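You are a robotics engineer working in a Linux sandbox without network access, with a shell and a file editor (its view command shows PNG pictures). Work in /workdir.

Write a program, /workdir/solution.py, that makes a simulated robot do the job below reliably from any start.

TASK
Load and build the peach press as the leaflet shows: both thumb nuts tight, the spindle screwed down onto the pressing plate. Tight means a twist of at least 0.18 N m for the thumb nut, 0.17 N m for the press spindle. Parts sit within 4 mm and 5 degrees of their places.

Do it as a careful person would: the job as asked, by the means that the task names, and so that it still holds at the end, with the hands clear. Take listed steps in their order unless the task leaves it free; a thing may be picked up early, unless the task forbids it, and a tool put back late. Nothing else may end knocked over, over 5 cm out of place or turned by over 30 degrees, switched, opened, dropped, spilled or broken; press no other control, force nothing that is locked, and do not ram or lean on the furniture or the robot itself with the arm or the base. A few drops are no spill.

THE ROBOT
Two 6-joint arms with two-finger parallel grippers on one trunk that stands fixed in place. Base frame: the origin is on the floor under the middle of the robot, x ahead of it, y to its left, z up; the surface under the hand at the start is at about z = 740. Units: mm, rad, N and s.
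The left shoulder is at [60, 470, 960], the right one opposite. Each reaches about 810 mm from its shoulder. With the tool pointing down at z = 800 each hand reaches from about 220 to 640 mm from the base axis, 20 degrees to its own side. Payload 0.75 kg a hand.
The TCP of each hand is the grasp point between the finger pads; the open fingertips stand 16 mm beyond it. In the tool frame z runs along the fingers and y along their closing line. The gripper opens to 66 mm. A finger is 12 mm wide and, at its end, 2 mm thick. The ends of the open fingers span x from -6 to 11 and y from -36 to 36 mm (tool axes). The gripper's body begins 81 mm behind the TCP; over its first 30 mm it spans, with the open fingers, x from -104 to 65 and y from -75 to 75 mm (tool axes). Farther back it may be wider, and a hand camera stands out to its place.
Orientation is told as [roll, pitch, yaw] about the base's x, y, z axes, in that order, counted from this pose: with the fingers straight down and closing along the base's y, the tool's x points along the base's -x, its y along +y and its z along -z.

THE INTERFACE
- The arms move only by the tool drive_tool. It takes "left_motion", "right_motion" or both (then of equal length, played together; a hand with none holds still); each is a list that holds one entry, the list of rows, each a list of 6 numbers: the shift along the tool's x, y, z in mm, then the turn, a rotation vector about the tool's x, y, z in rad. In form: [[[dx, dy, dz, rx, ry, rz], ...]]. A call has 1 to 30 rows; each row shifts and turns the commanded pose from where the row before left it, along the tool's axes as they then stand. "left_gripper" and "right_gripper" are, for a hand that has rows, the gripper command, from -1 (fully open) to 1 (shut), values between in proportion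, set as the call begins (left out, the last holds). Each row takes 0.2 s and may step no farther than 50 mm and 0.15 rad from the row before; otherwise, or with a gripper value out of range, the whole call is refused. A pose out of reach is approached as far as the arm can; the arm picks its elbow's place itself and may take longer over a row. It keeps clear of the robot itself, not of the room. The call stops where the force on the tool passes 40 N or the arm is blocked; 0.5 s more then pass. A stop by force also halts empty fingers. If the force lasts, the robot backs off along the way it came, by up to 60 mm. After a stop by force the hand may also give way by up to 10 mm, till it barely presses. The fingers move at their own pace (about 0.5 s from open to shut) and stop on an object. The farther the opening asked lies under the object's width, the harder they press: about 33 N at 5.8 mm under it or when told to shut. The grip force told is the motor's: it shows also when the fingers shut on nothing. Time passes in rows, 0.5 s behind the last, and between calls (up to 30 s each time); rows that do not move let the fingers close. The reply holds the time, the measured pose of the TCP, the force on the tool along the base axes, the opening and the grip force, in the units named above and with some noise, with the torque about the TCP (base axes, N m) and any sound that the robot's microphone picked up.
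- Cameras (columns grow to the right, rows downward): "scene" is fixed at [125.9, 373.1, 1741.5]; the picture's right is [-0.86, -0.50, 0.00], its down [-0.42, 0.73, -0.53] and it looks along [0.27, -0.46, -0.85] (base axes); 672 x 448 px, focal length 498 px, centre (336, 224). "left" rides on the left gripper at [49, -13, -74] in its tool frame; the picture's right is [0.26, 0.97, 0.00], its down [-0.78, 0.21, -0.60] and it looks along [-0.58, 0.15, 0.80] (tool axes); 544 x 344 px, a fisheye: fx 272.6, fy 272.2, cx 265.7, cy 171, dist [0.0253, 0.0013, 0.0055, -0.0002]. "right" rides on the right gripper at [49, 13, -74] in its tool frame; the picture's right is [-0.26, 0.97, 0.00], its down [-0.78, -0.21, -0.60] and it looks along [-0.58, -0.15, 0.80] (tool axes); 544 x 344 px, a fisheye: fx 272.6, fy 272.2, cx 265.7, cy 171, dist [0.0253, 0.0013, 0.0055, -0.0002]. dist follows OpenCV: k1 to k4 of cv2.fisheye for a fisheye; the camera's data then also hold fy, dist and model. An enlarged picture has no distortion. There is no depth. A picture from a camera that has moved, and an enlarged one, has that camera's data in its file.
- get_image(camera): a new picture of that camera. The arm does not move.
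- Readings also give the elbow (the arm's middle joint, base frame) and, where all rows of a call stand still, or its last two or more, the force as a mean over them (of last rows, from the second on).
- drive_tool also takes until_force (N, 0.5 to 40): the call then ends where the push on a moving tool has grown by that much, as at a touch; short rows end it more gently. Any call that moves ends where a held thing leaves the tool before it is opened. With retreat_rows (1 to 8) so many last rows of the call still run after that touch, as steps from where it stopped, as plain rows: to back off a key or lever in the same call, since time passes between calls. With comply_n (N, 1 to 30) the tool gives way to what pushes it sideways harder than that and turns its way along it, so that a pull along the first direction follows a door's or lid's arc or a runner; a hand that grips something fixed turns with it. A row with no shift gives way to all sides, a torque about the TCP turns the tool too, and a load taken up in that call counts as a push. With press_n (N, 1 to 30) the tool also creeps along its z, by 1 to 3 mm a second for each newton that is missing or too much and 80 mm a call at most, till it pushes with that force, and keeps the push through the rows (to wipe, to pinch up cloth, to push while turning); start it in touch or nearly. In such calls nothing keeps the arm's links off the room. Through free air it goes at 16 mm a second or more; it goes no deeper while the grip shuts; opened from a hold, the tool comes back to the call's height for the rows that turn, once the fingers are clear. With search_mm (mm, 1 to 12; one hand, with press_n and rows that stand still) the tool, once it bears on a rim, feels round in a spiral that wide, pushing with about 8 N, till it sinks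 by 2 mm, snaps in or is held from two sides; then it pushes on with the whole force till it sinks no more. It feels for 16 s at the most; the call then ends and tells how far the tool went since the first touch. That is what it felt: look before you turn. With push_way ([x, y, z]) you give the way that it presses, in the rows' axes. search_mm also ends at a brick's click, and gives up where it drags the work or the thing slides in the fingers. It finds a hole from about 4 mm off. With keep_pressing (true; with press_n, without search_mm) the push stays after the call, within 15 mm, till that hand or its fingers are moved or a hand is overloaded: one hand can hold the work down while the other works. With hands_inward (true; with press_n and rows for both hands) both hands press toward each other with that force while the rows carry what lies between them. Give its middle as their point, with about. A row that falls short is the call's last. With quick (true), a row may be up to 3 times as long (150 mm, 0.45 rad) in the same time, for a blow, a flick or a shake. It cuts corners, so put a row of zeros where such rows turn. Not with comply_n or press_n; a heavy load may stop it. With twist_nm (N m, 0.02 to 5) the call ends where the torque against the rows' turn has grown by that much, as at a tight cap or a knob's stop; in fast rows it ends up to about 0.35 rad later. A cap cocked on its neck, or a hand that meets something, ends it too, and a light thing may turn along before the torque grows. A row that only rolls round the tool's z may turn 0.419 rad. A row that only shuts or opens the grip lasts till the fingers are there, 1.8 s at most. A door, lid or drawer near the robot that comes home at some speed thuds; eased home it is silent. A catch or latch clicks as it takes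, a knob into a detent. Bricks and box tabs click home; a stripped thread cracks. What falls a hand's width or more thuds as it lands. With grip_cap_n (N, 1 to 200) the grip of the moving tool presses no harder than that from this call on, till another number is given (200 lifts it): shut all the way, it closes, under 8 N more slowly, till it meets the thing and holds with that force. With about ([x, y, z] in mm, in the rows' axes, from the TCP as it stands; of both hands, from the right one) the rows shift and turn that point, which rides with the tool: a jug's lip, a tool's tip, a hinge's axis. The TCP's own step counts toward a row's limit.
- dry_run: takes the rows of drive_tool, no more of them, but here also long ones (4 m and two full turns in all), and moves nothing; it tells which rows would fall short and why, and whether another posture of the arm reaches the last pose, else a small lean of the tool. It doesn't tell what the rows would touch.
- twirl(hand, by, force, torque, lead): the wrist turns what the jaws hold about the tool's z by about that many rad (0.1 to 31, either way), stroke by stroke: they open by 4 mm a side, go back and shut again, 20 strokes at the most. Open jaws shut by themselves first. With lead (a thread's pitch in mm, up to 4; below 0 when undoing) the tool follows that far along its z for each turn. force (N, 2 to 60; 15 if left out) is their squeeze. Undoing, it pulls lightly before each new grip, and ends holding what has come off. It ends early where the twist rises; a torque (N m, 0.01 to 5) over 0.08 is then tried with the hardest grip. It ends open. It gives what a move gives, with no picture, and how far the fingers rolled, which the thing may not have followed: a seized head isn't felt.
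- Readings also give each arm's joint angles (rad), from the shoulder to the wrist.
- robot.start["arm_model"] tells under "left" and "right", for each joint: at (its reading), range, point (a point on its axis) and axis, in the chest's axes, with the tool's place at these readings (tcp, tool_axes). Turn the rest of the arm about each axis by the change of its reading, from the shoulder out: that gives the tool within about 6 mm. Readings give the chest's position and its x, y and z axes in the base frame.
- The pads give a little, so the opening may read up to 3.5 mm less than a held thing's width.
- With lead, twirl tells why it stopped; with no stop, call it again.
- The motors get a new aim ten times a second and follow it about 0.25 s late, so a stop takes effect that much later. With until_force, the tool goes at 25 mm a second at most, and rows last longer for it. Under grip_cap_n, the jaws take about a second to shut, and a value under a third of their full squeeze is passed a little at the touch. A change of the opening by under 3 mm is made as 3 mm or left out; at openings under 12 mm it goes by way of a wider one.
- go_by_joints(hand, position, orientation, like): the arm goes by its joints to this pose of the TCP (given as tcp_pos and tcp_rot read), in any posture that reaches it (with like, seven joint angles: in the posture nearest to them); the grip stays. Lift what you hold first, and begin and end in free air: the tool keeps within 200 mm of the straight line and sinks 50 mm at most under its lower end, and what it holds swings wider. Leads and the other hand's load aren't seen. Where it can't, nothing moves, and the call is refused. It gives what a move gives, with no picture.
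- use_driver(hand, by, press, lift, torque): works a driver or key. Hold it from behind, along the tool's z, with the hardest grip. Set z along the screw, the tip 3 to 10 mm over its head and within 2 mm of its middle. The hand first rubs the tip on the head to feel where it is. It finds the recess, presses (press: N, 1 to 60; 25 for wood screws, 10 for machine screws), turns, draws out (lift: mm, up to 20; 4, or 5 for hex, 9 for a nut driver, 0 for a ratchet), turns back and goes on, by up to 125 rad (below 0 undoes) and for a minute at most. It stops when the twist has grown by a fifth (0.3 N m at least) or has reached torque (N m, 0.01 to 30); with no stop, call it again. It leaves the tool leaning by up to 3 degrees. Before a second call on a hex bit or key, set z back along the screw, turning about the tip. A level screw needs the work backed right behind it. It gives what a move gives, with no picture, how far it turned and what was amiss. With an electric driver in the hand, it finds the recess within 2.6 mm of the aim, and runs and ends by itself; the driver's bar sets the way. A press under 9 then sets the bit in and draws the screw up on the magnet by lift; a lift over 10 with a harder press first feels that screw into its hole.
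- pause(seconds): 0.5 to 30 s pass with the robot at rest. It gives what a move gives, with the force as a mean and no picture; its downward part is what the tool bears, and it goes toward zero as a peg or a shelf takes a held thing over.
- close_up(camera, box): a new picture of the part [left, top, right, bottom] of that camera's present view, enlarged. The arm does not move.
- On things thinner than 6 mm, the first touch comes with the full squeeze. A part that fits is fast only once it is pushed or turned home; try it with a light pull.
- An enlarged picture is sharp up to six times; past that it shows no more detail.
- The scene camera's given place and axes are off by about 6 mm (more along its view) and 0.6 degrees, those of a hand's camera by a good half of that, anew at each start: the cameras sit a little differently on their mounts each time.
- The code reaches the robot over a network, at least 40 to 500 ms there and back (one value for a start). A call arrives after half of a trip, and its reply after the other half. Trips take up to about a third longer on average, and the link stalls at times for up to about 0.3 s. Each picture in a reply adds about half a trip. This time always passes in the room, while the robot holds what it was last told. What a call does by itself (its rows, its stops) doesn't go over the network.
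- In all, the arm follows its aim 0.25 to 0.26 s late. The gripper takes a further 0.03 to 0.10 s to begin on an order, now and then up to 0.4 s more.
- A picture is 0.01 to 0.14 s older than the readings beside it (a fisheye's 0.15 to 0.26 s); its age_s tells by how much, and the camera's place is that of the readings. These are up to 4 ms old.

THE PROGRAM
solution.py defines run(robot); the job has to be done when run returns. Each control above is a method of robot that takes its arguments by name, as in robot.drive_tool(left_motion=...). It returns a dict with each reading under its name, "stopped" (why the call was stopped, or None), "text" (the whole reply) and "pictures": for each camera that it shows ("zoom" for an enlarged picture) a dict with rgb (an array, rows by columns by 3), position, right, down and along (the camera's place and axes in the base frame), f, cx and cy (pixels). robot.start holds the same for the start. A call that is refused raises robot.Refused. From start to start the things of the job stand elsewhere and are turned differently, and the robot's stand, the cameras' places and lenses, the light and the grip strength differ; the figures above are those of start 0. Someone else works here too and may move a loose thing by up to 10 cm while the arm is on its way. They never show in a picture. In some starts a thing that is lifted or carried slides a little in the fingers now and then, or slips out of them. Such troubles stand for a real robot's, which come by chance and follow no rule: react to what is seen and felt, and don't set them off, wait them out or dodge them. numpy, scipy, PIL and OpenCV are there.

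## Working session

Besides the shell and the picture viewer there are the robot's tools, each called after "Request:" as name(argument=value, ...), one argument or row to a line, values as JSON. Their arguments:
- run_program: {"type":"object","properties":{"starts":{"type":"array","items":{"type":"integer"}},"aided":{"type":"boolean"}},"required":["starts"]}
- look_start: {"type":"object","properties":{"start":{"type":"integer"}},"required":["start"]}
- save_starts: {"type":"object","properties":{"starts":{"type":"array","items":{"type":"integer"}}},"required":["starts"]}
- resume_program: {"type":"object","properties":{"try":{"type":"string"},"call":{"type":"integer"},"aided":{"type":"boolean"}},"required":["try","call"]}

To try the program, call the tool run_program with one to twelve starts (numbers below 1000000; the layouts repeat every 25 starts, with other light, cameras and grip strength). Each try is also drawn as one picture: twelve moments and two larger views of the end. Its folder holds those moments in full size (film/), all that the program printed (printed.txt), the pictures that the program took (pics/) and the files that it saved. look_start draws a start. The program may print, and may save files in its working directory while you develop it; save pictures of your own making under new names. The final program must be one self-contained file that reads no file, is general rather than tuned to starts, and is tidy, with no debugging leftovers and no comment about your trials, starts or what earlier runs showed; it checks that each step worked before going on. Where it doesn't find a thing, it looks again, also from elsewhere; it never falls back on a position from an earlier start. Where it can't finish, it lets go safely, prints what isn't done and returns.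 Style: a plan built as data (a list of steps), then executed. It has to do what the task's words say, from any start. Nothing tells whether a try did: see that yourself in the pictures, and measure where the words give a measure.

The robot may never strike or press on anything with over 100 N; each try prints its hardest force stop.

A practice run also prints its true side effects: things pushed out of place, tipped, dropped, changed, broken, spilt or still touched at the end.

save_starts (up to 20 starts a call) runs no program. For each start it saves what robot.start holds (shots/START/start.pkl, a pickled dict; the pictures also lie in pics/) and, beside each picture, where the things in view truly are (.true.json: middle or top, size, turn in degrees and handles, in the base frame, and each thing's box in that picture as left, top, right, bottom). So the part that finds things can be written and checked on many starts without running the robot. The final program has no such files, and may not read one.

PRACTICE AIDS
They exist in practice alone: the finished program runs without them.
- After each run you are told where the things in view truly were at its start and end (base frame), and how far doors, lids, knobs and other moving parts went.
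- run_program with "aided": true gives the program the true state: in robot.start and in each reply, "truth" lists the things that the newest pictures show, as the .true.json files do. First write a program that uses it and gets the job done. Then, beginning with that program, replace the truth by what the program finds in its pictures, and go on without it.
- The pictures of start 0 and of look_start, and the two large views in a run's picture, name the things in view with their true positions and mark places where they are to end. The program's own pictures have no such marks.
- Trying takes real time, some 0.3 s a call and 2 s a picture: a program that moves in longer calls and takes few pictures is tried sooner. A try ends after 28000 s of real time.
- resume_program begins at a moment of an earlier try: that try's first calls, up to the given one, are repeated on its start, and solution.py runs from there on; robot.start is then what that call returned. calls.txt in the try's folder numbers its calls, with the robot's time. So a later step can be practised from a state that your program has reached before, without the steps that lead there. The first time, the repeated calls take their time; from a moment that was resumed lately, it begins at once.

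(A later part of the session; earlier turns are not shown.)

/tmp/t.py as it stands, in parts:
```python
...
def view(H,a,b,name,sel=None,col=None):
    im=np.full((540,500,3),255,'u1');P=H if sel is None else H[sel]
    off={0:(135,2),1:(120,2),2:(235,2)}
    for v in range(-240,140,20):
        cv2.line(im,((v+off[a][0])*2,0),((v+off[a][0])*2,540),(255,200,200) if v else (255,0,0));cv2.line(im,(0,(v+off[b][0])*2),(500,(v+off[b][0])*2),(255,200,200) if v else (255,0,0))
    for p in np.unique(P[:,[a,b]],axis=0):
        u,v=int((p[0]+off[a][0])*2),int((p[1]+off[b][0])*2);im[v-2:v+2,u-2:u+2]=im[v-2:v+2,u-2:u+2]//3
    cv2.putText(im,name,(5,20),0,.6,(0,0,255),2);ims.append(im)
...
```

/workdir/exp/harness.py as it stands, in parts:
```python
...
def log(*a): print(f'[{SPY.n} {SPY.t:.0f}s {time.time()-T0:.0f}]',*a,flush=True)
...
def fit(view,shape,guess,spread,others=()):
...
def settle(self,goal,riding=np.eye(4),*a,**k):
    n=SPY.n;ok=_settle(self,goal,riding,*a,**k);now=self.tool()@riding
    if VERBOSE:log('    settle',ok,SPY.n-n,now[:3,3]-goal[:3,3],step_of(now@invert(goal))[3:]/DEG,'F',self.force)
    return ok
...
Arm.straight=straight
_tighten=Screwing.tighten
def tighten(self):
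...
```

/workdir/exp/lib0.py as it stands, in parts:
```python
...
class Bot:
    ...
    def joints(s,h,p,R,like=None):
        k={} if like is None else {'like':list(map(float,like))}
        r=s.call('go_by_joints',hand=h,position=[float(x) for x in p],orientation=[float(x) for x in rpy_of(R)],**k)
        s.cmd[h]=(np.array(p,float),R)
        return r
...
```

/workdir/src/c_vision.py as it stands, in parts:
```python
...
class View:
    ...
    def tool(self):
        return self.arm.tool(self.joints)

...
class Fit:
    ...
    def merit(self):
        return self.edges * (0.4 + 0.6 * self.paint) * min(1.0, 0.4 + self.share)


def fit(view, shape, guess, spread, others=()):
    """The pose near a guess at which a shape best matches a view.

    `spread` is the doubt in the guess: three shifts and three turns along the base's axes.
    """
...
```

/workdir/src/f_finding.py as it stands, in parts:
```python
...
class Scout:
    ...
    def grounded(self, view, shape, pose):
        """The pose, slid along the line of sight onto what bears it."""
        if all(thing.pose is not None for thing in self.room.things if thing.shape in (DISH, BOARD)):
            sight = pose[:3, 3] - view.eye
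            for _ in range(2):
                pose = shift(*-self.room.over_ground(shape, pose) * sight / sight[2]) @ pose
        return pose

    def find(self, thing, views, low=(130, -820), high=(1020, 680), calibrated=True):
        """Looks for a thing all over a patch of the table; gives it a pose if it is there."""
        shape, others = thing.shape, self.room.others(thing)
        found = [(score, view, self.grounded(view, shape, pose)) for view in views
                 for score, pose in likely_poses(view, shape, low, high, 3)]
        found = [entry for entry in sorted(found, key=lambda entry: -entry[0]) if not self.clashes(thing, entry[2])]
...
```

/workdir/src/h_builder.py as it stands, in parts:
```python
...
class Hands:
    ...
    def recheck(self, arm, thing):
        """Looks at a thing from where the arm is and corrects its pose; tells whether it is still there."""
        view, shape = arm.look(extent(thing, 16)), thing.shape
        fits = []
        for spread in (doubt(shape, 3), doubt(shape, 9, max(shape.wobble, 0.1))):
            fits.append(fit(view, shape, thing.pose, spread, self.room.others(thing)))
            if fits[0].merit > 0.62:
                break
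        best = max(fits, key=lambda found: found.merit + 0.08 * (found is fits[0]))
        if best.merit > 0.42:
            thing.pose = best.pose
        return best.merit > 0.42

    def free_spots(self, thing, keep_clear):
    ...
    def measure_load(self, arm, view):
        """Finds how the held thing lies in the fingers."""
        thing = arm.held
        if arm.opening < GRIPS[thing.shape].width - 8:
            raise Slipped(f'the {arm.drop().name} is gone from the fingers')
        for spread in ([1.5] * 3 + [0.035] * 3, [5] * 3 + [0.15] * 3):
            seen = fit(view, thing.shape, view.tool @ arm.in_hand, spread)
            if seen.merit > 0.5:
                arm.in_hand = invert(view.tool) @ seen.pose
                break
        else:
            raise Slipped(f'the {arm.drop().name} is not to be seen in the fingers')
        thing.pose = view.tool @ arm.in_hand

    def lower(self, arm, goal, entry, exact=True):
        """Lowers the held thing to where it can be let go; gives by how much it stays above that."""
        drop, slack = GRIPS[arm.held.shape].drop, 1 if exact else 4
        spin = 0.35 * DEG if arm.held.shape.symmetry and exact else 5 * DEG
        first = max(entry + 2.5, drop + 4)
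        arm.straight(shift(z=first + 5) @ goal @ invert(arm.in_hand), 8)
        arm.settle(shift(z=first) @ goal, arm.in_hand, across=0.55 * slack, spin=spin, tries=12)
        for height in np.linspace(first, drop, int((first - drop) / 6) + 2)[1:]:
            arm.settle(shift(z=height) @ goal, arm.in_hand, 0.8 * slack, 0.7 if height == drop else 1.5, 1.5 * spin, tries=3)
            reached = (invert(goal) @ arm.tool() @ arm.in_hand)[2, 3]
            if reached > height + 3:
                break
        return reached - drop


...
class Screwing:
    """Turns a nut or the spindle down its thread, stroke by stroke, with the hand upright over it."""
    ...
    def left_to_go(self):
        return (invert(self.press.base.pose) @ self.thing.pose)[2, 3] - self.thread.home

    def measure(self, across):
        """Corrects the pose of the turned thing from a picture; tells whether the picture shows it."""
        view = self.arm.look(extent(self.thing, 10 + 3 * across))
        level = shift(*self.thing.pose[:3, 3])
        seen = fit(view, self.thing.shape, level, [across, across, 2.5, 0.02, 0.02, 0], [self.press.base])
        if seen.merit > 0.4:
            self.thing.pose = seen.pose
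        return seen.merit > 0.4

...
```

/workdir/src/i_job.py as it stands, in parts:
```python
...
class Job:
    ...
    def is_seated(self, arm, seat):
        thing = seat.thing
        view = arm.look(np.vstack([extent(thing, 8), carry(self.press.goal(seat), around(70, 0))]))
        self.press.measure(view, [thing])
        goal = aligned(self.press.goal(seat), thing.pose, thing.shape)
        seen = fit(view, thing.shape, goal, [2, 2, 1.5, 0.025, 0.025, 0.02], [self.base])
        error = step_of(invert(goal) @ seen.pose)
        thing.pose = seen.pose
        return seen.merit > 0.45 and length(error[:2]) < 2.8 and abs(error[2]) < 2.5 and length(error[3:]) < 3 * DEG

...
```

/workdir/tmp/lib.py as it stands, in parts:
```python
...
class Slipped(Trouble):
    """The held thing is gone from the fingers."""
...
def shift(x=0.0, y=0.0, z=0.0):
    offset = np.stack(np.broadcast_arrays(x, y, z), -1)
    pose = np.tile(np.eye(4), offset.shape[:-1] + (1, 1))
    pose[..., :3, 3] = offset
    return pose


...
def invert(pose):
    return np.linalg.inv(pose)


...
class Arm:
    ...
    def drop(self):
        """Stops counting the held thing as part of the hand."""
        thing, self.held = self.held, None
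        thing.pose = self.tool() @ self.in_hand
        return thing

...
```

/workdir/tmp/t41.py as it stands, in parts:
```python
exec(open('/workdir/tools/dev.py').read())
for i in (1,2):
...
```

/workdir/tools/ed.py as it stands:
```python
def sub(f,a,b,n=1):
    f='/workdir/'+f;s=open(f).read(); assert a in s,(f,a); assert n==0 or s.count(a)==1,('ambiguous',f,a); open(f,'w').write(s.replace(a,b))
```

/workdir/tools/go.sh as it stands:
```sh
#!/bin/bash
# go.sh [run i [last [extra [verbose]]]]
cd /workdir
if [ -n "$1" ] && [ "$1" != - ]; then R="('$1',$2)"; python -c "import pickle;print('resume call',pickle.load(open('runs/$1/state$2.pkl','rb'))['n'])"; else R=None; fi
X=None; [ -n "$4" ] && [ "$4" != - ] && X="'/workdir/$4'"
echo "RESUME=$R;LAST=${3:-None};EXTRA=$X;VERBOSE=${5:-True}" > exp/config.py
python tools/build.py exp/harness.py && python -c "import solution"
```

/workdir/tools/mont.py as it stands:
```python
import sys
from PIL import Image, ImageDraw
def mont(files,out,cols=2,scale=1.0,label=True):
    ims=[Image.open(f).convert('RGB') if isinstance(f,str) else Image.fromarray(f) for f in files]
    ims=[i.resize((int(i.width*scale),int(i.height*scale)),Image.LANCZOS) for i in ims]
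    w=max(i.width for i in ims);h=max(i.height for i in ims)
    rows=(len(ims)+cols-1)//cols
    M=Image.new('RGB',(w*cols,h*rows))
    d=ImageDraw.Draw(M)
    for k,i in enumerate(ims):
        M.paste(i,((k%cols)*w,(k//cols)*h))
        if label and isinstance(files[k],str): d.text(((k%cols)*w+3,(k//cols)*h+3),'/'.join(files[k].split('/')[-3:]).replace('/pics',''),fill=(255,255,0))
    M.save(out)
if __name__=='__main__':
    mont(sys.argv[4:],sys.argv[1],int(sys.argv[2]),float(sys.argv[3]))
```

Request:
resume_program(
  try="037_start0",
  call=462,
  aided=true,
)

```text
start 0: the program ran to its end; ended at 1207 s after 298 calls; force stops 0; side effects: none; picture: runs/038_start0/film.png
truly, at the start (base frame, mm): press base middle [418.0, -176.0, 811.0], turned 6.0 degrees; juice pan middle [427.0, 89.0, 753.0], turned -103.0 degrees; drain plate middle [681.0, 151.0, 764.0], turned -122.0 degrees; press sleeve middle [486.0, 281.0, 773.0], turned 105.0 degrees; peach ring middle [375.0, -426.0, 752.0], turned -87.0 degrees; divider plate middle [725.0, 224.0, 762.0], turned -122.0 degrees; peach ring middle [379.0, -502.0, 752.0], turned -87.0 degrees; pressing plate middle [636.0, 79.0, 779.0], turned -122.0 degrees; cross bar middle [523.0, -391.0, 752.0], turned 16.0 degrees; thumb nut middle [508.0, -296.0, 748.0], turned 1.0 degrees; press spindle middle [729.0, -533.0, 756.0], turned 26.0 degrees; fruit dish middle [377.0, -464.0, 744.0], turned -87.0 degrees; spindle rest middle [593.0, -490.0, 760.0], turned -95.0 degrees; plate board middle [681.0, 151.0, 750.0], turned -122.0 degrees
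truly, at the end (base frame, mm): press base middle [380.0, -126.0, 811.0], turned -5.0 degrees; juice pan middle [380.0, -125.0, 765.0], turned -65.0 degrees; drain plate middle [380.0, -125.0, 760.0], turned 121.0 degrees; press sleeve middle [379.0, -124.0, 789.0], turned 176.0 degrees; peach ring middle [380.0, -125.0, 772.0], turned 29.0 degrees; divider plate middle [380.0, -125.0, 782.0], turned 175.0 degrees; peach ring middle [378.0, -125.0, 793.0], turned -32.0 degrees; pressing plate middle [379.0, -124.0, 820.0], turned -170.0 degrees; cross bar middle [379.0, -126.0, 863.0], turned -5.0 degrees; thumb nut middle [466.0, 21.0, 754.0], turned 29.0 degrees; thumb nut middle [508.0, -296.0, 748.0], turned 1.0 degrees; press spindle middle [729.0, -533.0, 756.0], turned 26.0 degrees; fruit dish middle [377.0, -464.0, 744.0], turned -87.0 degrees; spindle rest middle [593.0, -490.0, 760.0], turned -95.0 degrees
6 1053s 668]     settle False 3 [ 0.7 -0.4 -0.7] [ 0.4 -0.3  0.1] F [ 7.5  5.  -1.7]
[659 1056s 678]     settle True 3 [0.6 0.2 1.2] [ 0.9 -0.5  0.2] F [7.5 3.1 1.6]
[660 1057s 684]     settle True 1 [ 0.6 -0.4 -0.9] [ 0.6 -0.3  0.1] F [ 6.2  3.  -3.9]
[663 1061s 696]     settle False 3 [0.8 0.7 2. ] [ 0.2 -0.1  0.1] F [4.3 3.3 0.6]
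[668 1067s 702]   measure PRESS e0.73 p0.77 s0.46 moved [-0.1  0.  -0.2] [-0.  -0.3  0.1] truth [-0.9 -2.5  0.3]
[668 1067s 702]   is_seated BAR e0.85 p1.00 s0.86 moved [-0.3 -0.1 -0.5] [-0.7  0.1 -0.1] truth [ 0.1 -2.5 -0.8]
[668 1067s 702] == 10 first thumb nut, tight
[672 1078s 708]   recheck NUT e0.88 p0.38 s1.00 moved [0.5 1.1 0.1] [ 0.1 -0.   0. ] truth [-1.4 -3.1  0.4]
[672 1078s 708]   recheck NUT e0.86 p0.38 s1.00 moved [-0.2  1.   0.3] [-0.2  2.3 -0. ] truth [-1.7 -3.2  0.6]
[677 1084s 712]     settle True 3 [-0.2 -0.7 -0.1] [-0.1 -0.3 -0.1] F [ 8.6  4.5 -1.7]
[679 1088s 713]     settle True 2 [0.1 0.8 0. ] [ 0.2 -0.4  0. ] F [-9.3 -4.8  1. ]
[685 1094s 717]     settle False 6 [-0.  -0.2 -0.8] [ 0.3 -0.5  0.1] F [9.8 5.1 0.2]
[686 1096s 718]   grip right 27.0 32.9 tilt 24 q [0.46, 1.09, 0.84, -0.08, 0.79, -2.85]
[691 1107s 730]   measure_load NUT e0.74 p0.43 s0.70 moved [ 0.1 -0.3 -0.3] [-0.1  0.   0. ] truth [-0.7 -2.3  0.9]
[691 1107s 730]   measure_load NUT e0.73 p0.43 s0.71 moved [ 0.4 -0.2  0.3] [-0.2 -0.7  0. ] truth [-0.7 -2.4  1.4]
the first thumb nut is not to be seen in the fingers
[693 1110s 733] !! drive_tool ['heard: thud']
first thumb nut: looking for it again
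[721 1147s 760]   look repeated 3 [0. 0. 0.]
[760 1207s 810] ception, another exception occurred:

Traceback (most recent call last):
  File "solution.py", line 1901, in run
    log('==',i,title);action(job,**details);pickle.dump(state(job,i+1),open(f'state{i+1}.pkl','wb'))
                      ~~~~~~^^^^^^^^^^^^^^^
  File "solution.py", line 1767, in fit_part
    if not any(self.careful(thing, self.try_seat, seat) for _ in range(8)):
           ~~~^^^^^^^^^^^^^^^^^^^^^^^^^^^^^^^^^^^^^^^^^^^^^^^^^^^^^^^^^^^^
  File "solution.py", line 1767, in <genexpr>
    if not any(self.careful(thing, self.try_seat, seat) for _ in range(8)):
               ~~~~~~~~~~~~^^^^^^^^^^^^^^^^^^^^^^^^^^^^
  File "solution.py", line 1709, in careful
    self.scout.search(thing)
    ~~~~~~~~~~~~~~~~~^^^^^^^
  File "solution.py", line 1110, in search
    raise Trouble(f'the {thing.name} is nowhere to be seen')
<run_path>.Trouble: the first thumb nut is nowhere to be seen
```

```bash
cd /workdir && grep -v "settle" runs/038_start0/printed.txt | cut -c1-180 | head -48; ls runs/038_start0/ | tr '\n' ' '; python tools/mont.py tmp/m.png 4 0.6 runs/038_start0/ov0{544,555,588,602,637,668,672,691}.jpg 2>&1 | tail -1
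```

```text
[462 0s 411] == 6 second peach ring
[467 789s 419]   recheck RING e0.94 p0.93 s1.00 moved [ 0.5 -1.3 -0.3] [ 0.  0. -0.] truth [-1.  -3.8 -0.3]
[474 801s 429]   grip right 50.3 2.7 tilt 12 q [-0.17, 0.46, 2.05, 0.14, 0.83, 0.3]
[479 810s 441]   measure_load RING e0.91 p0.67 s0.82 moved [ 0.   0.1 -0.5] [ 0.2 -0.2  0. ] truth [-0.3 -2.6 -1.6]
[479 810s 441]   measure PRESS e0.76 p0.64 s0.40 moved [0.2 0.2 0.2] [ 0.1 -0.3  0.2] truth [-0.9 -2.5  0.7]
[490 824s 458]   measure PRESS e0.77 p0.56 s0.41 moved [-0.2 -0.2  0. ] [ 0.   0.4 -0.2] truth [-1.5 -2.3  0.5]
[490 824s 458]   is_seated RING e0.92 p0.60 s1.00 moved [-1.3  0.9 -0.9] [ 0.2 -0.2 -0. ] truth [-0.1 -2.8 -0.9]
[490 824s 458] == 7 sleeve over the stack
[496 835s 466]   recheck SLEEVE e0.89 p1.00 s0.85 moved [ 0.2 -0.5  0.7] [-0.1  0.  -0. ] truth [-1.1 -1.8  0.2]
[508 851s 478]   grip left 3.7 33.5 tilt 33 q [-0.27, 0.89, 1.12, -0.18, 1.63, -0.43]
[512 860s 489]   measure_load SLEEVE e0.91 p1.00 s0.53 moved [-1.1  1.1  0.5] [-0.5  0.5  0. ] truth [-1.2 -2.9 -0.8]
[512 860s 489]   measure PRESS e0.82 p0.67 s0.18 moved [0.5 0.  0.6] [-0.1  0.1  0.1] truth [-1.7 -2.4  1.1]
[552 906s 547]   measure PRESS e0.73 p0.75 s0.46 moved [ 0.1 -0.   0.6] [-0.5  0.   0.1] truth [-1.7 -3.   1.1]
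[552 906s 547]   is_seated SLEEVE e0.94 p1.00 s0.65 moved [ 0.5  1.1 -1.4] [-0.   0.2  0. ] truth [-1.5 -3.2 -0.8]
[552 906s 547] == 8 pressing plate into the sleeve
[557 916s 553]   recheck PRESSER e0.70 p0.89 s1.00 moved [0.4 0.4 0.4] [ 0.2  0.  -0. ] truth [ 0.  -2.  -0.2]
[572 936s 564]   grip left 20.6 32.9 tilt 35 q [-0.64, 1.07, 0.81, 0.17, 0.64, -0.14]
[578 946s 574]   look repeated 3 [0. 0. 0.]
[578 946s 574]   measure_load PRESSER e0.84 p0.35 s0.75 moved [-0.4  0.8  0.4] [-0.1  0.3 -0. ] truth [-1.8 -2.8 -0.6]
[578 946s 575]   measure PRESS e0.79 p0.55 s0.56 moved [ 0.6 -0.2  0.5] [-0.5 -0.   0.4] truth [-2.1 -2.7  1. ]
pressing plate: it does not go down, trying again
[589 960s 589]   measure_load PRESSER e0.87 p0.37 s0.75 moved [-0.  0.  0.] [-0. -0.  0.] truth [-1.8 -3.5  0.2]
[589 960s 590]   measure PRESS e0.77 p0.50 s0.53 moved [-0.1 -0.2  0.6] [-0.5 -0.   0.1] truth [-2.  -2.6  1.1]
[610 987s 616]   measure PRESS e0.70 p0.60 s0.56 moved [ 0.  -0.1  0.8] [-0.4  0.1 -0. ] truth [-2.1 -2.4  1.3]
[610 987s 617]   is_seated PRESSER e0.84 p0.67 s0.58 moved [ 0.5 -0.6 -1.4] [-0.3 -0.1 -0. ] truth [-1.1 -3.7 -1. ]
[610 987s 617] == 9 cross bar onto the studs
[615 998s 623]   recheck BAR e0.87 p0.99 s0.93 moved [ 0.  -1.4 -1.6] [-1.1 -0.5  0.3] truth [-1.7 -3.4 -0.8]
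[626 1014s 629]   grip right 29.6 32.9 tilt 2 q [0.16, 0.67, 1.61, 0.01, 0.82, -0.09]
[631 1022s 636]   measure_load BAR e0.81 p0.85 s0.62 moved [ 0.7 -0.1 -0.1] [ 0.2 -0.2  0.2] truth [ 0.3 -2.4 -1. ]
[631 1022s 636]   measure PRESS e0.74 p0.55 s0.23 moved [-0.8  0.2 -0.2] [-0.1 -0.  -0.5] truth [-1.2 -2.3  0.3]
cross bar: it does not go down, trying again
[645 1039s 648]   measure_load BAR e0.80 p0.89 s0.56 moved [ 0.4  0.1 -0.4] [ 1.4 -0.2  0.1] truth [ 0.2 -2.9 -0.7]
[645 1039s 649]   measure PRESS e0.75 p0.51 s0.23 moved [ 0.2  0.3 -0.4] [-0.1 -0.1 -0. ] truth [-1.3 -2.5  0.1]
[668 1067s 702]   measure PRESS e0.73 p0.77 s0.46 moved [-0.1  0.  -0.2] [-0.  -0.3  0.1] truth [-0.9 -2.5  0.3]
[668 1067s 702]   is_seated BAR e0.85 p1.00 s0.86 moved [-0.3 -0.1 -0.5] [-0.7  0.1 -0.1] truth [ 0.1 -2.5 -0.8]
[668 1067s 702] == 10 first thumb nut, tight
[672 1078s 708]   recheck NUT e0.88 p0.38 s1.00 moved [0.5 1.1 0.1] [ 0.1 -0.   0. ] truth [-1.4 -3.1  0.4]
[672 1078s 708]   recheck NUT e0.86 p0.38 s1.00 moved [-0.2  1.   0.3] [-0.2  2.3 -0. ] truth [-1.7 -3.2  0.6]
[686 1096s 718]   grip right 27.0 32.9 tilt 24 q [0.46, 1.09, 0.84, -0.08, 0.79, -2.85]
[691 1107s 730]   measure_load NUT e0.74 p0.43 s0.70 moved [ 0.1 -0.3 -0.3] [-0.1  0.   0. ] truth [-0.7 -2.3  0.9]
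[691 1107s 730]   measure_load NUT e0.73 p0.43 s0.71 moved [ 0.4 -0.2  0.3] [-0.2 -0.7  0. ] truth [-0.7 -2.4  1.4]
the first thumb nut is not to be seen in the fingers
[693 1110s 733] !! drive_tool ['heard: thud']
first thumb nut: looking for it again
[721 1147s 760]   look repeated 3 [0. 0. 0.]
[760 1207s 810] ception, another exception occurred:

Traceback (most recent call last):
calls.txt film film.png fits.pkl ov0467.jpg ov0479.jpg ov0490.jpg ov0496.jpg ov0512.jpg ov0552.jpg ov0557.jpg ov0578.jpg ov0589.jpg ov0610.jpg ov0615.jpg ov0631.jpg ov0645.jpg ov0668.jpg ov0672.jpg ov0691.jpg pics printed.txt solution.py state10.pkl state7.pkl state8.pkl state9.pkl survey.pkl FileNotFoundError: [Errno 2] No such file or directory: 'runs/038_start0/ov0544.jpg'
```

```bash
cd /workdir && python tools/mont.py tmp/m.png 3 0.75 runs/038_start0/ov0{552,578,631,668,672,691}.jpg 2>&1 | tail -1; sed -n '/== 7 /,/== 10 /p' runs/038_start0/printed.txt | grep "settle\|not go" | cut -c1-130
```

```text
[500 841s 470]     settle True 2 [-0.5 -0.3 -0.8] [ 0.1  0.6 -0.8] F [-9.8  1.9 -0.6]
[503 845s 472]     settle True 3 [ 0.1 -0.9 -0.2] [-0.1  0.9 -0.5] F [ 7.4 -1.5 -0.9]
[507 850s 477]     settle True 4 [-0.2  0.3  0.2] [ 0.3  0.5 -0.9] F [ 1.  -1.  -0.6]
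[525 875s 505]     settle False 12 [-0.8  0.   0. ] [-0.5  0.3 -0.6] F [-2.3  1.7 -2. ]
[528 878s 508]     settle False 3 [ 0.3  0.2 -3.1] [-0.9 -0.1 -0.4] F [ 3.3 -6.   0.1]
[531 881s 511]     settle False 3 [-0.3  1.1 -1.2] [-0.8 -0.1 -0.3] F [-3.8  6.1 -1.9]
[534 885s 515]     settle False 3 [-0.9  0.3 -1.9] [-0.6  0.1 -0.3] F [ 4.3 -7.   0.2]
[537 888s 519]     settle False 3 [-1.6  0.1 -1. ] [-0.9  0.1 -0.1] F [ 3.6 -7.1  0.2]
[539 890s 526]     settle True 2 [0.4 0.3 1.4] [-0.4 -0.2 -0.3] F [-3.4  6.3 -1.5]
[541 892s 530]     settle True 2 [ 0.4 -0.1  0.5] [-1.1 -0.1  0.5] F [ 4.9 -7.4 -0.8]
[544 896s 535]     settle False 3 [-0.3 -1.4  0.7] [-1.1 -0.   1. ] F [ 3.4 -6.6 -0.9]
[547 900s 541]     settle True 3 [0.1 0.3 0.3] [-0.4 -0.9  2.2] F [ 3.1 -3.4 -1.1]
[564 926s 559]     settle False 5 [-1.1  0.5 -0. ] [0.1 0.4 0.2] F [-6.8  5.5  0.6]
[566 928s 560]     settle True 2 [-0.8  0.5  1. ] [-0.3 -0.3  0.3] F [-9.5  6.8  1.2]
[571 935s 564]     settle True 5 [0.1 0.2 0.2] [-0.5 -0.8  0.3] F [ 7.5 -5.2 -0.5]
[581 951s 579]     settle True 2 [-0.2  0.2  0.1] [-0.1  0.   0.8] F [ 5.3 -8.3 -0.5]
[584 954s 583]     settle False 3 [-0.1 -1.2  3.2] [-0.6 -0.3  1.1] F [-4.9  8.8 -1.5]
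pressing plate: it does not go down, trying again
[594 968s 595]     settle True 4 [-0.2  0.3 -0.1] [-0.6  0.1  0.3] F [-1.3  1.9 -1.6]
[597 971s 598]     settle False 3 [1.1 0.7 0.2] [-0.5 -0.9  1.1] F [ 5.9 -8.7  0.5]
[600 974s 604]     settle True 3 [-0.2  0.7 -0.9] [-0.6 -0.2  1.9] F [ 3.9 -7.3  1. ]
[603 978s 608]     settle False 3 [-0.  -1.   0.9] [-0.7 -0.3  2.1] F [ 4.  -4.6 -0.3]
[605 981s 611]     settle True 2 [ 0.1 -0.3  0.3] [-0.3 -0.4  2.2] F [-1.8  1.  -1.1]
[619 1005s 625]     settle True 2 [-0.3 -0.   1.2] [-0.2 -0.8  0.1] F [5.5 0.5 0.6]
[623 1009s 627]     settle True 4 [-0.7 -0.6 -0.7] [-0.   0.1 -0.2] F [-0.9 -1.2  0.2]
[625 1012s 628]     settle True 2 [ 0.2 -0.  -0.3] [ 0.1 -0.2  0.4] F [ 0.5  0.4 -0.2]
[638 1031s 641]     settle True 6 [-0.4  0.2 -0.9] [ 0.9 -0.2  0.1] F [ 6.3  6.1 -2.1]
[641 1034s 644]     settle False 3 [0.2 0.8 3.6] [ 0.9 -0.3  0. ] F [ 3.   2.3 -0.4]
cross bar: it does not go down, trying again
[650 1046s 653]     settle True 4 [-0.4  0.1  0.6] [ 0.2 -0.2 -0. ] F [-5.2 -4.6 -5.5]
[653 1049s 658]     settle True 3 [ 0.6 -0.3  1. ] [ 0.6 -0.7 -0.1] F [7.9 6.1 0.2]
[656 1053s 668]     settle False 3 [ 0.7 -0.4 -0.7] [ 0.4 -0.3  0.1] F [ 7.5  5.  -1.7]
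[659 1056s 678]     settle True 3 [0.6 0.2 1.2] [ 0.9 -0.5  0.2] F [7.5 3.1 1.6]
[660 1057s 684]     settle True 1 [ 0.6 -0.4 -0.9] [ 0.6 -0.3  0.1] F [ 6.2  3.  -3.9]
[663 1061s 696]     settle False 3 [0.8 0.7 2. ] [ 0.2 -0.1  0.1] F [4.3 3.3 0.6]
```

View /workdir/tmp/m.png

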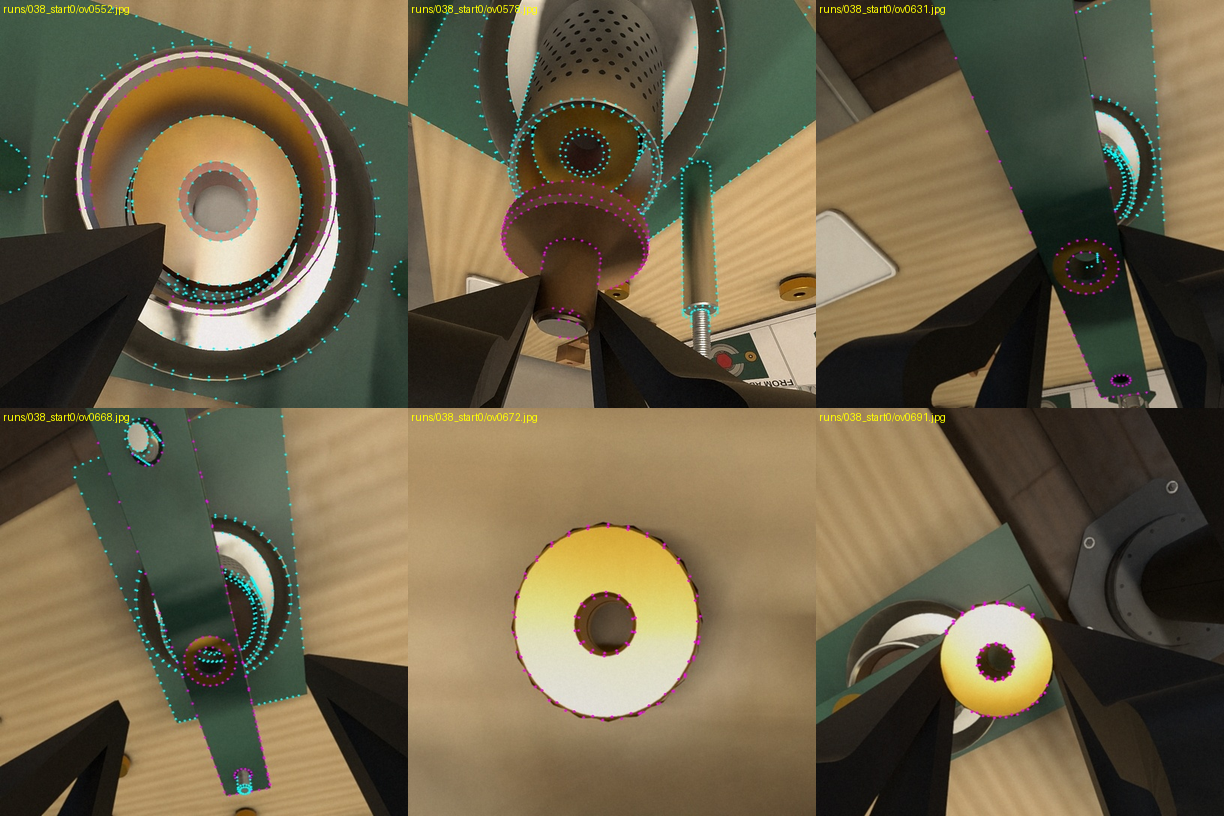

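```bash
cd /workdir && python - <<'E'
import sys;sys.path.insert(0,'/workdir/tools')
from ed import sub
sub('src/c_vision.py','''        return self.edges * (0.4 + 0.6 * self.paint) * min(1.0, 0.4 + self.share)
''','''        return self.edges * (0.4 + 0.6 * self.paint) * min(1.0, 0.4 + self.share)

    @property
    def near_merit(self):
        """The merit from close by, where edges tell more and highlights may wash out the colour."""
        return self.edges * (0.8 + 0.2 * self.paint) * min(1.0, 0.6 + self.share)
''')
sub('src/h_builder.py','''            if fits[0].merit > 0.62:
                break
        best = max(fits, key=lambda found: found.merit + 0.08 * (found is fits[0]))
        if best.merit > 0.42:
            thing.pose = best.pose
        return best.merit > 0.42
''','''            if fits[0].near_merit > 0.66:
                break
        best = max(fits, key=lambda found: found.near_merit + 0.08 * (found is fits[0]))
        if best.near_merit > 0.5:
            thing.pose = best.pose
        return best.near_merit > 0.5
''')
sub('src/h_builder.py','''        for spread in ([1.5] * 3 + [0.035] * 3, [5] * 3 + [0.15] * 3):
            seen = fit(view, thing.shape, view.tool @ arm.in_hand, spread)
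            if seen.merit > 0.5:
                arm.in_hand = invert(view.tool) @ seen.pose
                break
        else:
            raise Slipped(f'the {arm.drop().name} is not to be seen in the fingers')
        thing.pose''','''        fits = []
        for spread in ([1.5] * 3 + [0.035] * 3, [5] * 3 + [0.15] * 3):
            fits.append(fit(view, thing.shape, view.tool @ arm.in_hand, spread))
            if fits[0].near_merit > 0.62:
                break
        best = max(fits, key=lambda found: found.near_merit + 0.05 * (found is fits[0]))
        if best.near_merit > 0.4:
            arm.in_hand = invert(view.tool) @ best.pose
        thing.pose''')
sub('src/h_builder.py','''            arm.settle(shift(z=height) @ goal, arm.in_hand, 0.8 * slack, 0.7 if height == drop else 1.5, 1.5 * spin, tries=3)
            reached = (invert(goal) @ arm.tool() @ arm.in_hand)[2, 3]
            if reached > height + 3:
                break
        return reached - drop
''','''            for _ in range(2):
                arm.settle(shift(z=height) @ goal, arm.in_hand, 0.9 * slack, 0.8 if height == drop else 2, 2 * spin, tries=3)
                reached = (invert(goal) @ arm.tool() @ arm.in_hand)[2, 3]
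                if reached < height + (1.5 if height == drop else 3):
                    break
            else:
                break
        return reached - drop
''')
sub('src/h_builder.py','''        if seen.merit > 0.4:
            self.thing.pose = seen.pose
        return seen.merit > 0.4''','''        if seen.near_merit > 0.45:
            self.thing.pose = seen.pose
        return seen.near_merit > 0.45''')
sub('src/i_job.py',"seen.merit > 0.45 and","seen.near_merit > 0.5 and")
sub('exp/harness.py','''_tighten=''','''_stroke=Screwing.stroke
def stroke(self):
    q=self.arm.joints[5];t=_stroke(self);log('  stroke',t,'left',round(self.left_to_go(),1),self.first,self.last);return t
Screwing.stroke=stroke
_tighten=''')
E
tools/go.sh 038_start0 10 None - True
```

```text
resume call 668
```

```bash
cd /workdir && head -2 runs/038_start0/calls.txt; tail -2 runs/038_start0/calls.txt; sed -n '667,669p' runs/038_start0/calls.txt
```

```text
1 1.5 s drive_tool
2 2.5 s go_by_joints
759 1204.0 s close_up
760 1207.2 s drive_tool
667 1067.2 s pause
668 1067.5 s close_up
669 1075.2 s drive_tool
```

Request:
resume_program(
  try="038_start0",
  call=668,
  aided=true,
)

```text
start 0: the program ran to its end; ended at 1557 s after 281 calls; force stops 0; side effects: none; picture: runs/039_start0/film.png
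truly, at the start (base frame, mm): press base middle [418.0, -176.0, 811.0], turned 6.0 degrees; juice pan middle [427.0, 89.0, 753.0], turned -103.0 degrees; drain plate middle [681.0, 151.0, 764.0], turned -122.0 degrees; press sleeve middle [486.0, 281.0, 773.0], turned 105.0 degrees; peach ring middle [375.0, -426.0, 752.0], turned -87.0 degrees; divider plate middle [725.0, 224.0, 762.0], turned -122.0 degrees; peach ring middle [379.0, -502.0, 752.0], turned -87.0 degrees; pressing plate middle [636.0, 79.0, 779.0], turned -122.0 degrees; cross bar middle [523.0, -391.0, 752.0], turned 16.0 degrees; thumb nut middle [508.0, -296.0, 748.0], turned 1.0 degrees; press spindle middle [729.0, -533.0, 756.0], turned 26.0 degrees; fruit dish middle [377.0, -464.0, 744.0], turned -87.0 degrees; spindle rest middle [593.0, -490.0, 760.0], turned -95.0 degrees; plate board middle [681.0, 151.0, 750.0], turned -122.0 degrees
truly, at the end (base frame, mm): press base middle [380.0, -126.0, 811.0], turned -5.0 degrees; juice pan middle [381.0, -125.0, 765.0], turned -65.0 degrees; drain plate middle [381.0, -125.0, 760.0], turned 119.0 degrees; press sleeve middle [379.0, -124.0, 789.0], turned 165.0 degrees; divider plate middle [380.0, -123.0, 782.0], turned 161.0 degrees; pressing plate middle [380.0, -125.0, 819.0], turned -174.0 degrees; cross bar middle [380.0, -125.0, 863.0], turned -5.0 degrees; thumb nut middle [303.0, -118.0, 879.0], turned -76.0 degrees; thumb nut middle [458.0, -133.0, 879.0], turned 8.0 degrees; press spindle middle [729.0, -533.0, 756.0], turned 26.0 degrees; spindle rest middle [593.0, -490.0, 760.0], turned -95.0 degrees; fruit dish middle [377.0, -464.0, 744.0], turned -87.0 degrees; leaflet middle [817.0, -213.0, 873.0], turned -91.0 degrees
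 0.03, 1.36, -2.8]
[903 1473s 912]   stroke False left 1.8 -2.8 2.8
[905 1475s 913]   measure NUT e0.81 p0.99 s0.96 moved [-0.   0.2  0.1] [0.1 0.1 0. ] truth [-1.5 -2.7  0.3]
[907 1478s 915]     settle True 2 [ 0.6 -0.  -1.1] [-0.3  0.5  0. ] F [7.3 5.1 0.6]
[908 1482s 925]   grip right 27.9 9.0 tilt 1 q [0.69, 0.65, 1.15, 0.04, 1.34, -2.8]
[913 1498s 976]   stroke False left 0.8 -2.8 2.8
[915 1500s 977]   measure NUT e0.79 p0.97 s0.98 moved [ 0.  -0.2 -0.2] [-0.  -0.1 -0. ] truth [-1.4 -2.8  0. ]
[917 1503s 979]     settle True 2 [ 0.5  0.  -0.1] [-0.5  0.8 -0.2] F [-5.1 -3.8 -3.2]
[918 1506s 987]   grip right 28.1 5.1 tilt 1 q [0.69, 0.66, 1.14, 0.03, 1.35, -2.8]
[921 1517s 1024] !! drive_tool ['stopped in row 5 (right hand): the torque grew by the amount asked; the commanded pose is now the measured one']
[924 1522s 1029]   stroke True left -0.3 -2.8 2.8
[926 1524s 1031]   measure NUT e0.80 p0.95 s1.00 moved [ 0.  0. -0.] [ 0.1 -0.2 -0. ] truth [-1.4 -2.8  0.1]
[926 1524s 1031]     settle True 0 [-0.3  0.6  1.2] [-0.6  0.8 -0.4] F [6.7 5.6 0.6]
[932 1531s 1037]   grip right 29.1 33.0 tilt 1 q [0.69, 0.65, 1.15, 0.03, 1.35, -2.66]
[938 1537s 1059]   tighten 0.28 12 left -0.3
second thumb nut: 0.28 N m, -0.3 mm over its seat
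[941 1542s 1061] == 12 spindle down onto the pressing plate, tight
[945 1548s 1065]   recheck SPINDLE e0.43 p1.00 s1.00 moved [ 1.6 -0.5  2.7] [-4.1  2.8 -0.9] truth [-1.4 -2.7 -0.2]
[945 1548s 1066]   recheck SPINDLE e0.42 p1.00 s1.00 moved [ 2.  -0.1  2. ] [-4.2  3.   1.1] truth [-0.9 -2.3 -1. ]
press spindle: looking for it again
[949 1556s 1074]      ~~~~~~^^^^^^^^^^^^^^^
  File "solution.py", line 1776, in fit_part
    if not any(self.careful(thing, self.try_seat, seat) for _ in range(8)):
           ~~~^^^^^^^^^^^^^^^^^^^^^^^^^^^^^^^^^^^^^^^^^^^^^^^^^^^^^^^^^^^^
  File "solution.py", line 1776, in <genexpr>
    if not any(self.careful(thing, self.try_seat, seat) for _ in range(8)):
               ~~~~~~~~~~~~^^^^^^^^^^^^^^^^^^^^^^^^^^^^
  File "solution.py", line 1713, in careful
    return action(*details, **options)
  File "solution.py", line 1755, in try_seat
    self.hands.set_aside(thing, put_costs)
    ~~~~~~~~~~~~~~~~~~~~^^^^^^^^^^^^^^^^^^
  File "solution.py", line 1302, in set_aside
    return self.uncover(thing, keep_clear)
           ~~~~~~~~~~~~^^^^^^^^^^^^^^^^^^^
  File "solution.py", line 1325, in uncover
    raise Trouble(f'the {thing.name} is out of reach')
<run_path>.Trouble: the press spindle is out of reach
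```

```bash
cd /workdir && grep -v "settle" runs/039_start0/printed.txt | cut -c1-150 | grep -v "grip\|measure NUT" | head -48; python tools/mont.py tmp/m.png 2 0.9 runs/039_start0/ov0945.jpg $(ls runs/039_start0/pics/* | tail -1) 2>&1 | tail -1; ls runs/039_start0/pics | tail -3
```

```text
[668 0s 272] == 10 first thumb nut, tight
[672 1075s 277]   recheck NUT e0.87 p0.38 s1.00 moved [ 0.4  1.3 -0. ] [0. 0. 0.] truth [-1.5 -2.9  0.3]
[689 1101s 296]   measure_load NUT e0.72 p0.43 s0.69 moved [0.5 0.9 1.6] [-0.   0.3  0. ] truth [-0.8 -1.7  0.9]
[689 1101s 296]   measure PRESS e0.83 p0.59 s0.35 moved [ 0.2 -0.4  0. ] [ 0.2 -0.1  0. ] truth [-1.4 -1.8  0.5]
[710 1127s 327]   measure PRESS e0.81 p0.52 s0.55 moved [-0.1  0.4  0.2] [ 0.2 -0.  -0.2] truth [-1.4 -2.3  0.7]
[710 1127s 328]   is_seated NUT e0.80 p0.00 s1.00 moved [ 0.1  1.2 -1.5] [ 1.3 -0.3 -0. ] truth [-0.1 -2.9 -1.3]
[725 1158s 370]   stroke False left 6.2 -2.8 2.8
[735 1177s 405]   stroke False left 5.3 -2.8 2.8
[744 1194s 442]   stroke False left 4.3 -2.8 2.8
[753 1212s 480]   stroke False left 2.9 -2.8 2.8
[763 1231s 518]   stroke False left 1.9 -2.8 2.8
[773 1258s 593]   stroke False left 0.5 -2.8 2.8
[781 1278s 654] !! drive_tool ['stopped in row 6 (right hand): the torque grew by the amount asked; the commanded pose is now the measured one']
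[784 1283s 658]   stroke True left -0.0 -2.8 2.8
[802 1302s 689]   tighten 0.29 12 left -0.0
first thumb nut: 0.29 N m, -0.0 mm over its seat
[805 1307s 692] == 11 second thumb nut, tight
[809 1316s 697]   recheck NUT e0.77 p0.85 s1.00 moved [ 0.4  0.9 -0.2] [-0.  0. -0.] truth [-1.1 -2.7  0.1]
[826 1338s 711]   measure_load NUT e0.74 p0.39 s0.66 moved [ 1.5  0.6 -0.1] [ 0.1  0.5 -0. ] truth [-1.2 -3.3  0. ]
[826 1338s 712]   measure PRESS e0.67 p0.68 s0.58 moved [-0.3  0.6  0.4] [ 0.2 -0.1  0.1] truth [-1.1 -2.8  3.5]
[842 1358s 732]   measure PRESS e0.63 p0.64 s0.42 moved [-0.  -0.3  0.1] [ 0.3 -0.1  0.1] truth [-1.  -2.4  3.1]
[842 1358s 732]   is_seated NUT e0.75 p1.00 s1.00 moved [-0.5 -0.6  0.2] [ 0.2 -0.1 -0. ] truth [-1.4 -3.1  0.2]
[857 1390s 770]   stroke False left 6.4 -2.8 2.8
[869 1411s 805]   stroke False left 4.9 -2.8 2.8
[881 1433s 839]   stroke False left 4.0 -2.8 2.8
[893 1454s 875]   stroke False left 3.0 -2.8 2.8
[903 1473s 912]   stroke False left 1.8 -2.8 2.8
[913 1498s 976]   stroke False left 0.8 -2.8 2.8
[921 1517s 1024] !! drive_tool ['stopped in row 5 (right hand): the torque grew by the amount asked; the commanded pose is now the measured one']
[924 1522s 1029]   stroke True left -0.3 -2.8 2.8
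[938 1537s 1059]   tighten 0.28 12 left -0.3
second thumb nut: 0.28 N m, -0.3 mm over its seat
[941 1542s 1061] == 12 spindle down onto the pressing plate, tight
[945 1548s 1065]   recheck SPINDLE e0.43 p1.00 s1.00 moved [ 1.6 -0.5  2.7] [-4.1  2.8 -0.9] truth [-1.4 -2.7 -0.2]
[945 1548s 1066]   recheck SPINDLE e0.42 p1.00 s1.00 moved [ 2.  -0.1  2. ] [-4.2  3.   1.1] truth [-0.9 -2.3 -1. ]
press spindle: looking for it again
[949 1556s 1074]      ~~~~~~^^^^^^^^^^^^^^^
  File "solution.py", line 1776, in fit_part
    if not any(self.careful(thing, self.try_seat, seat) for _ in range(8)):
           ~~~^^^^^^^^^^^^^^^^^^^^^^^^^^^^^^^^^^^^^^^^^^^^^^^^^^^^^^^^^^^^
  File "solution.py", line 1776, in <genexpr>
    if not any(self.careful(thing, self.try_seat, seat) for _ in range(8)):
               ~~~~~~~~~~~~^^^^^^^^^^^^^^^^^^^^^^^^^^^^
  File "solution.py", line 1713, in careful
    return action(*details, **options)
  File "solution.py", line 1755, in try_seat
    self.hands.set_aside(thing, put_costs)
    ~~~~~~~~~~~~~~~~~~~~^^^^^^^^^^^^^^^^^^
979_zoom.png
990_zoom.json
990_zoom.png
```

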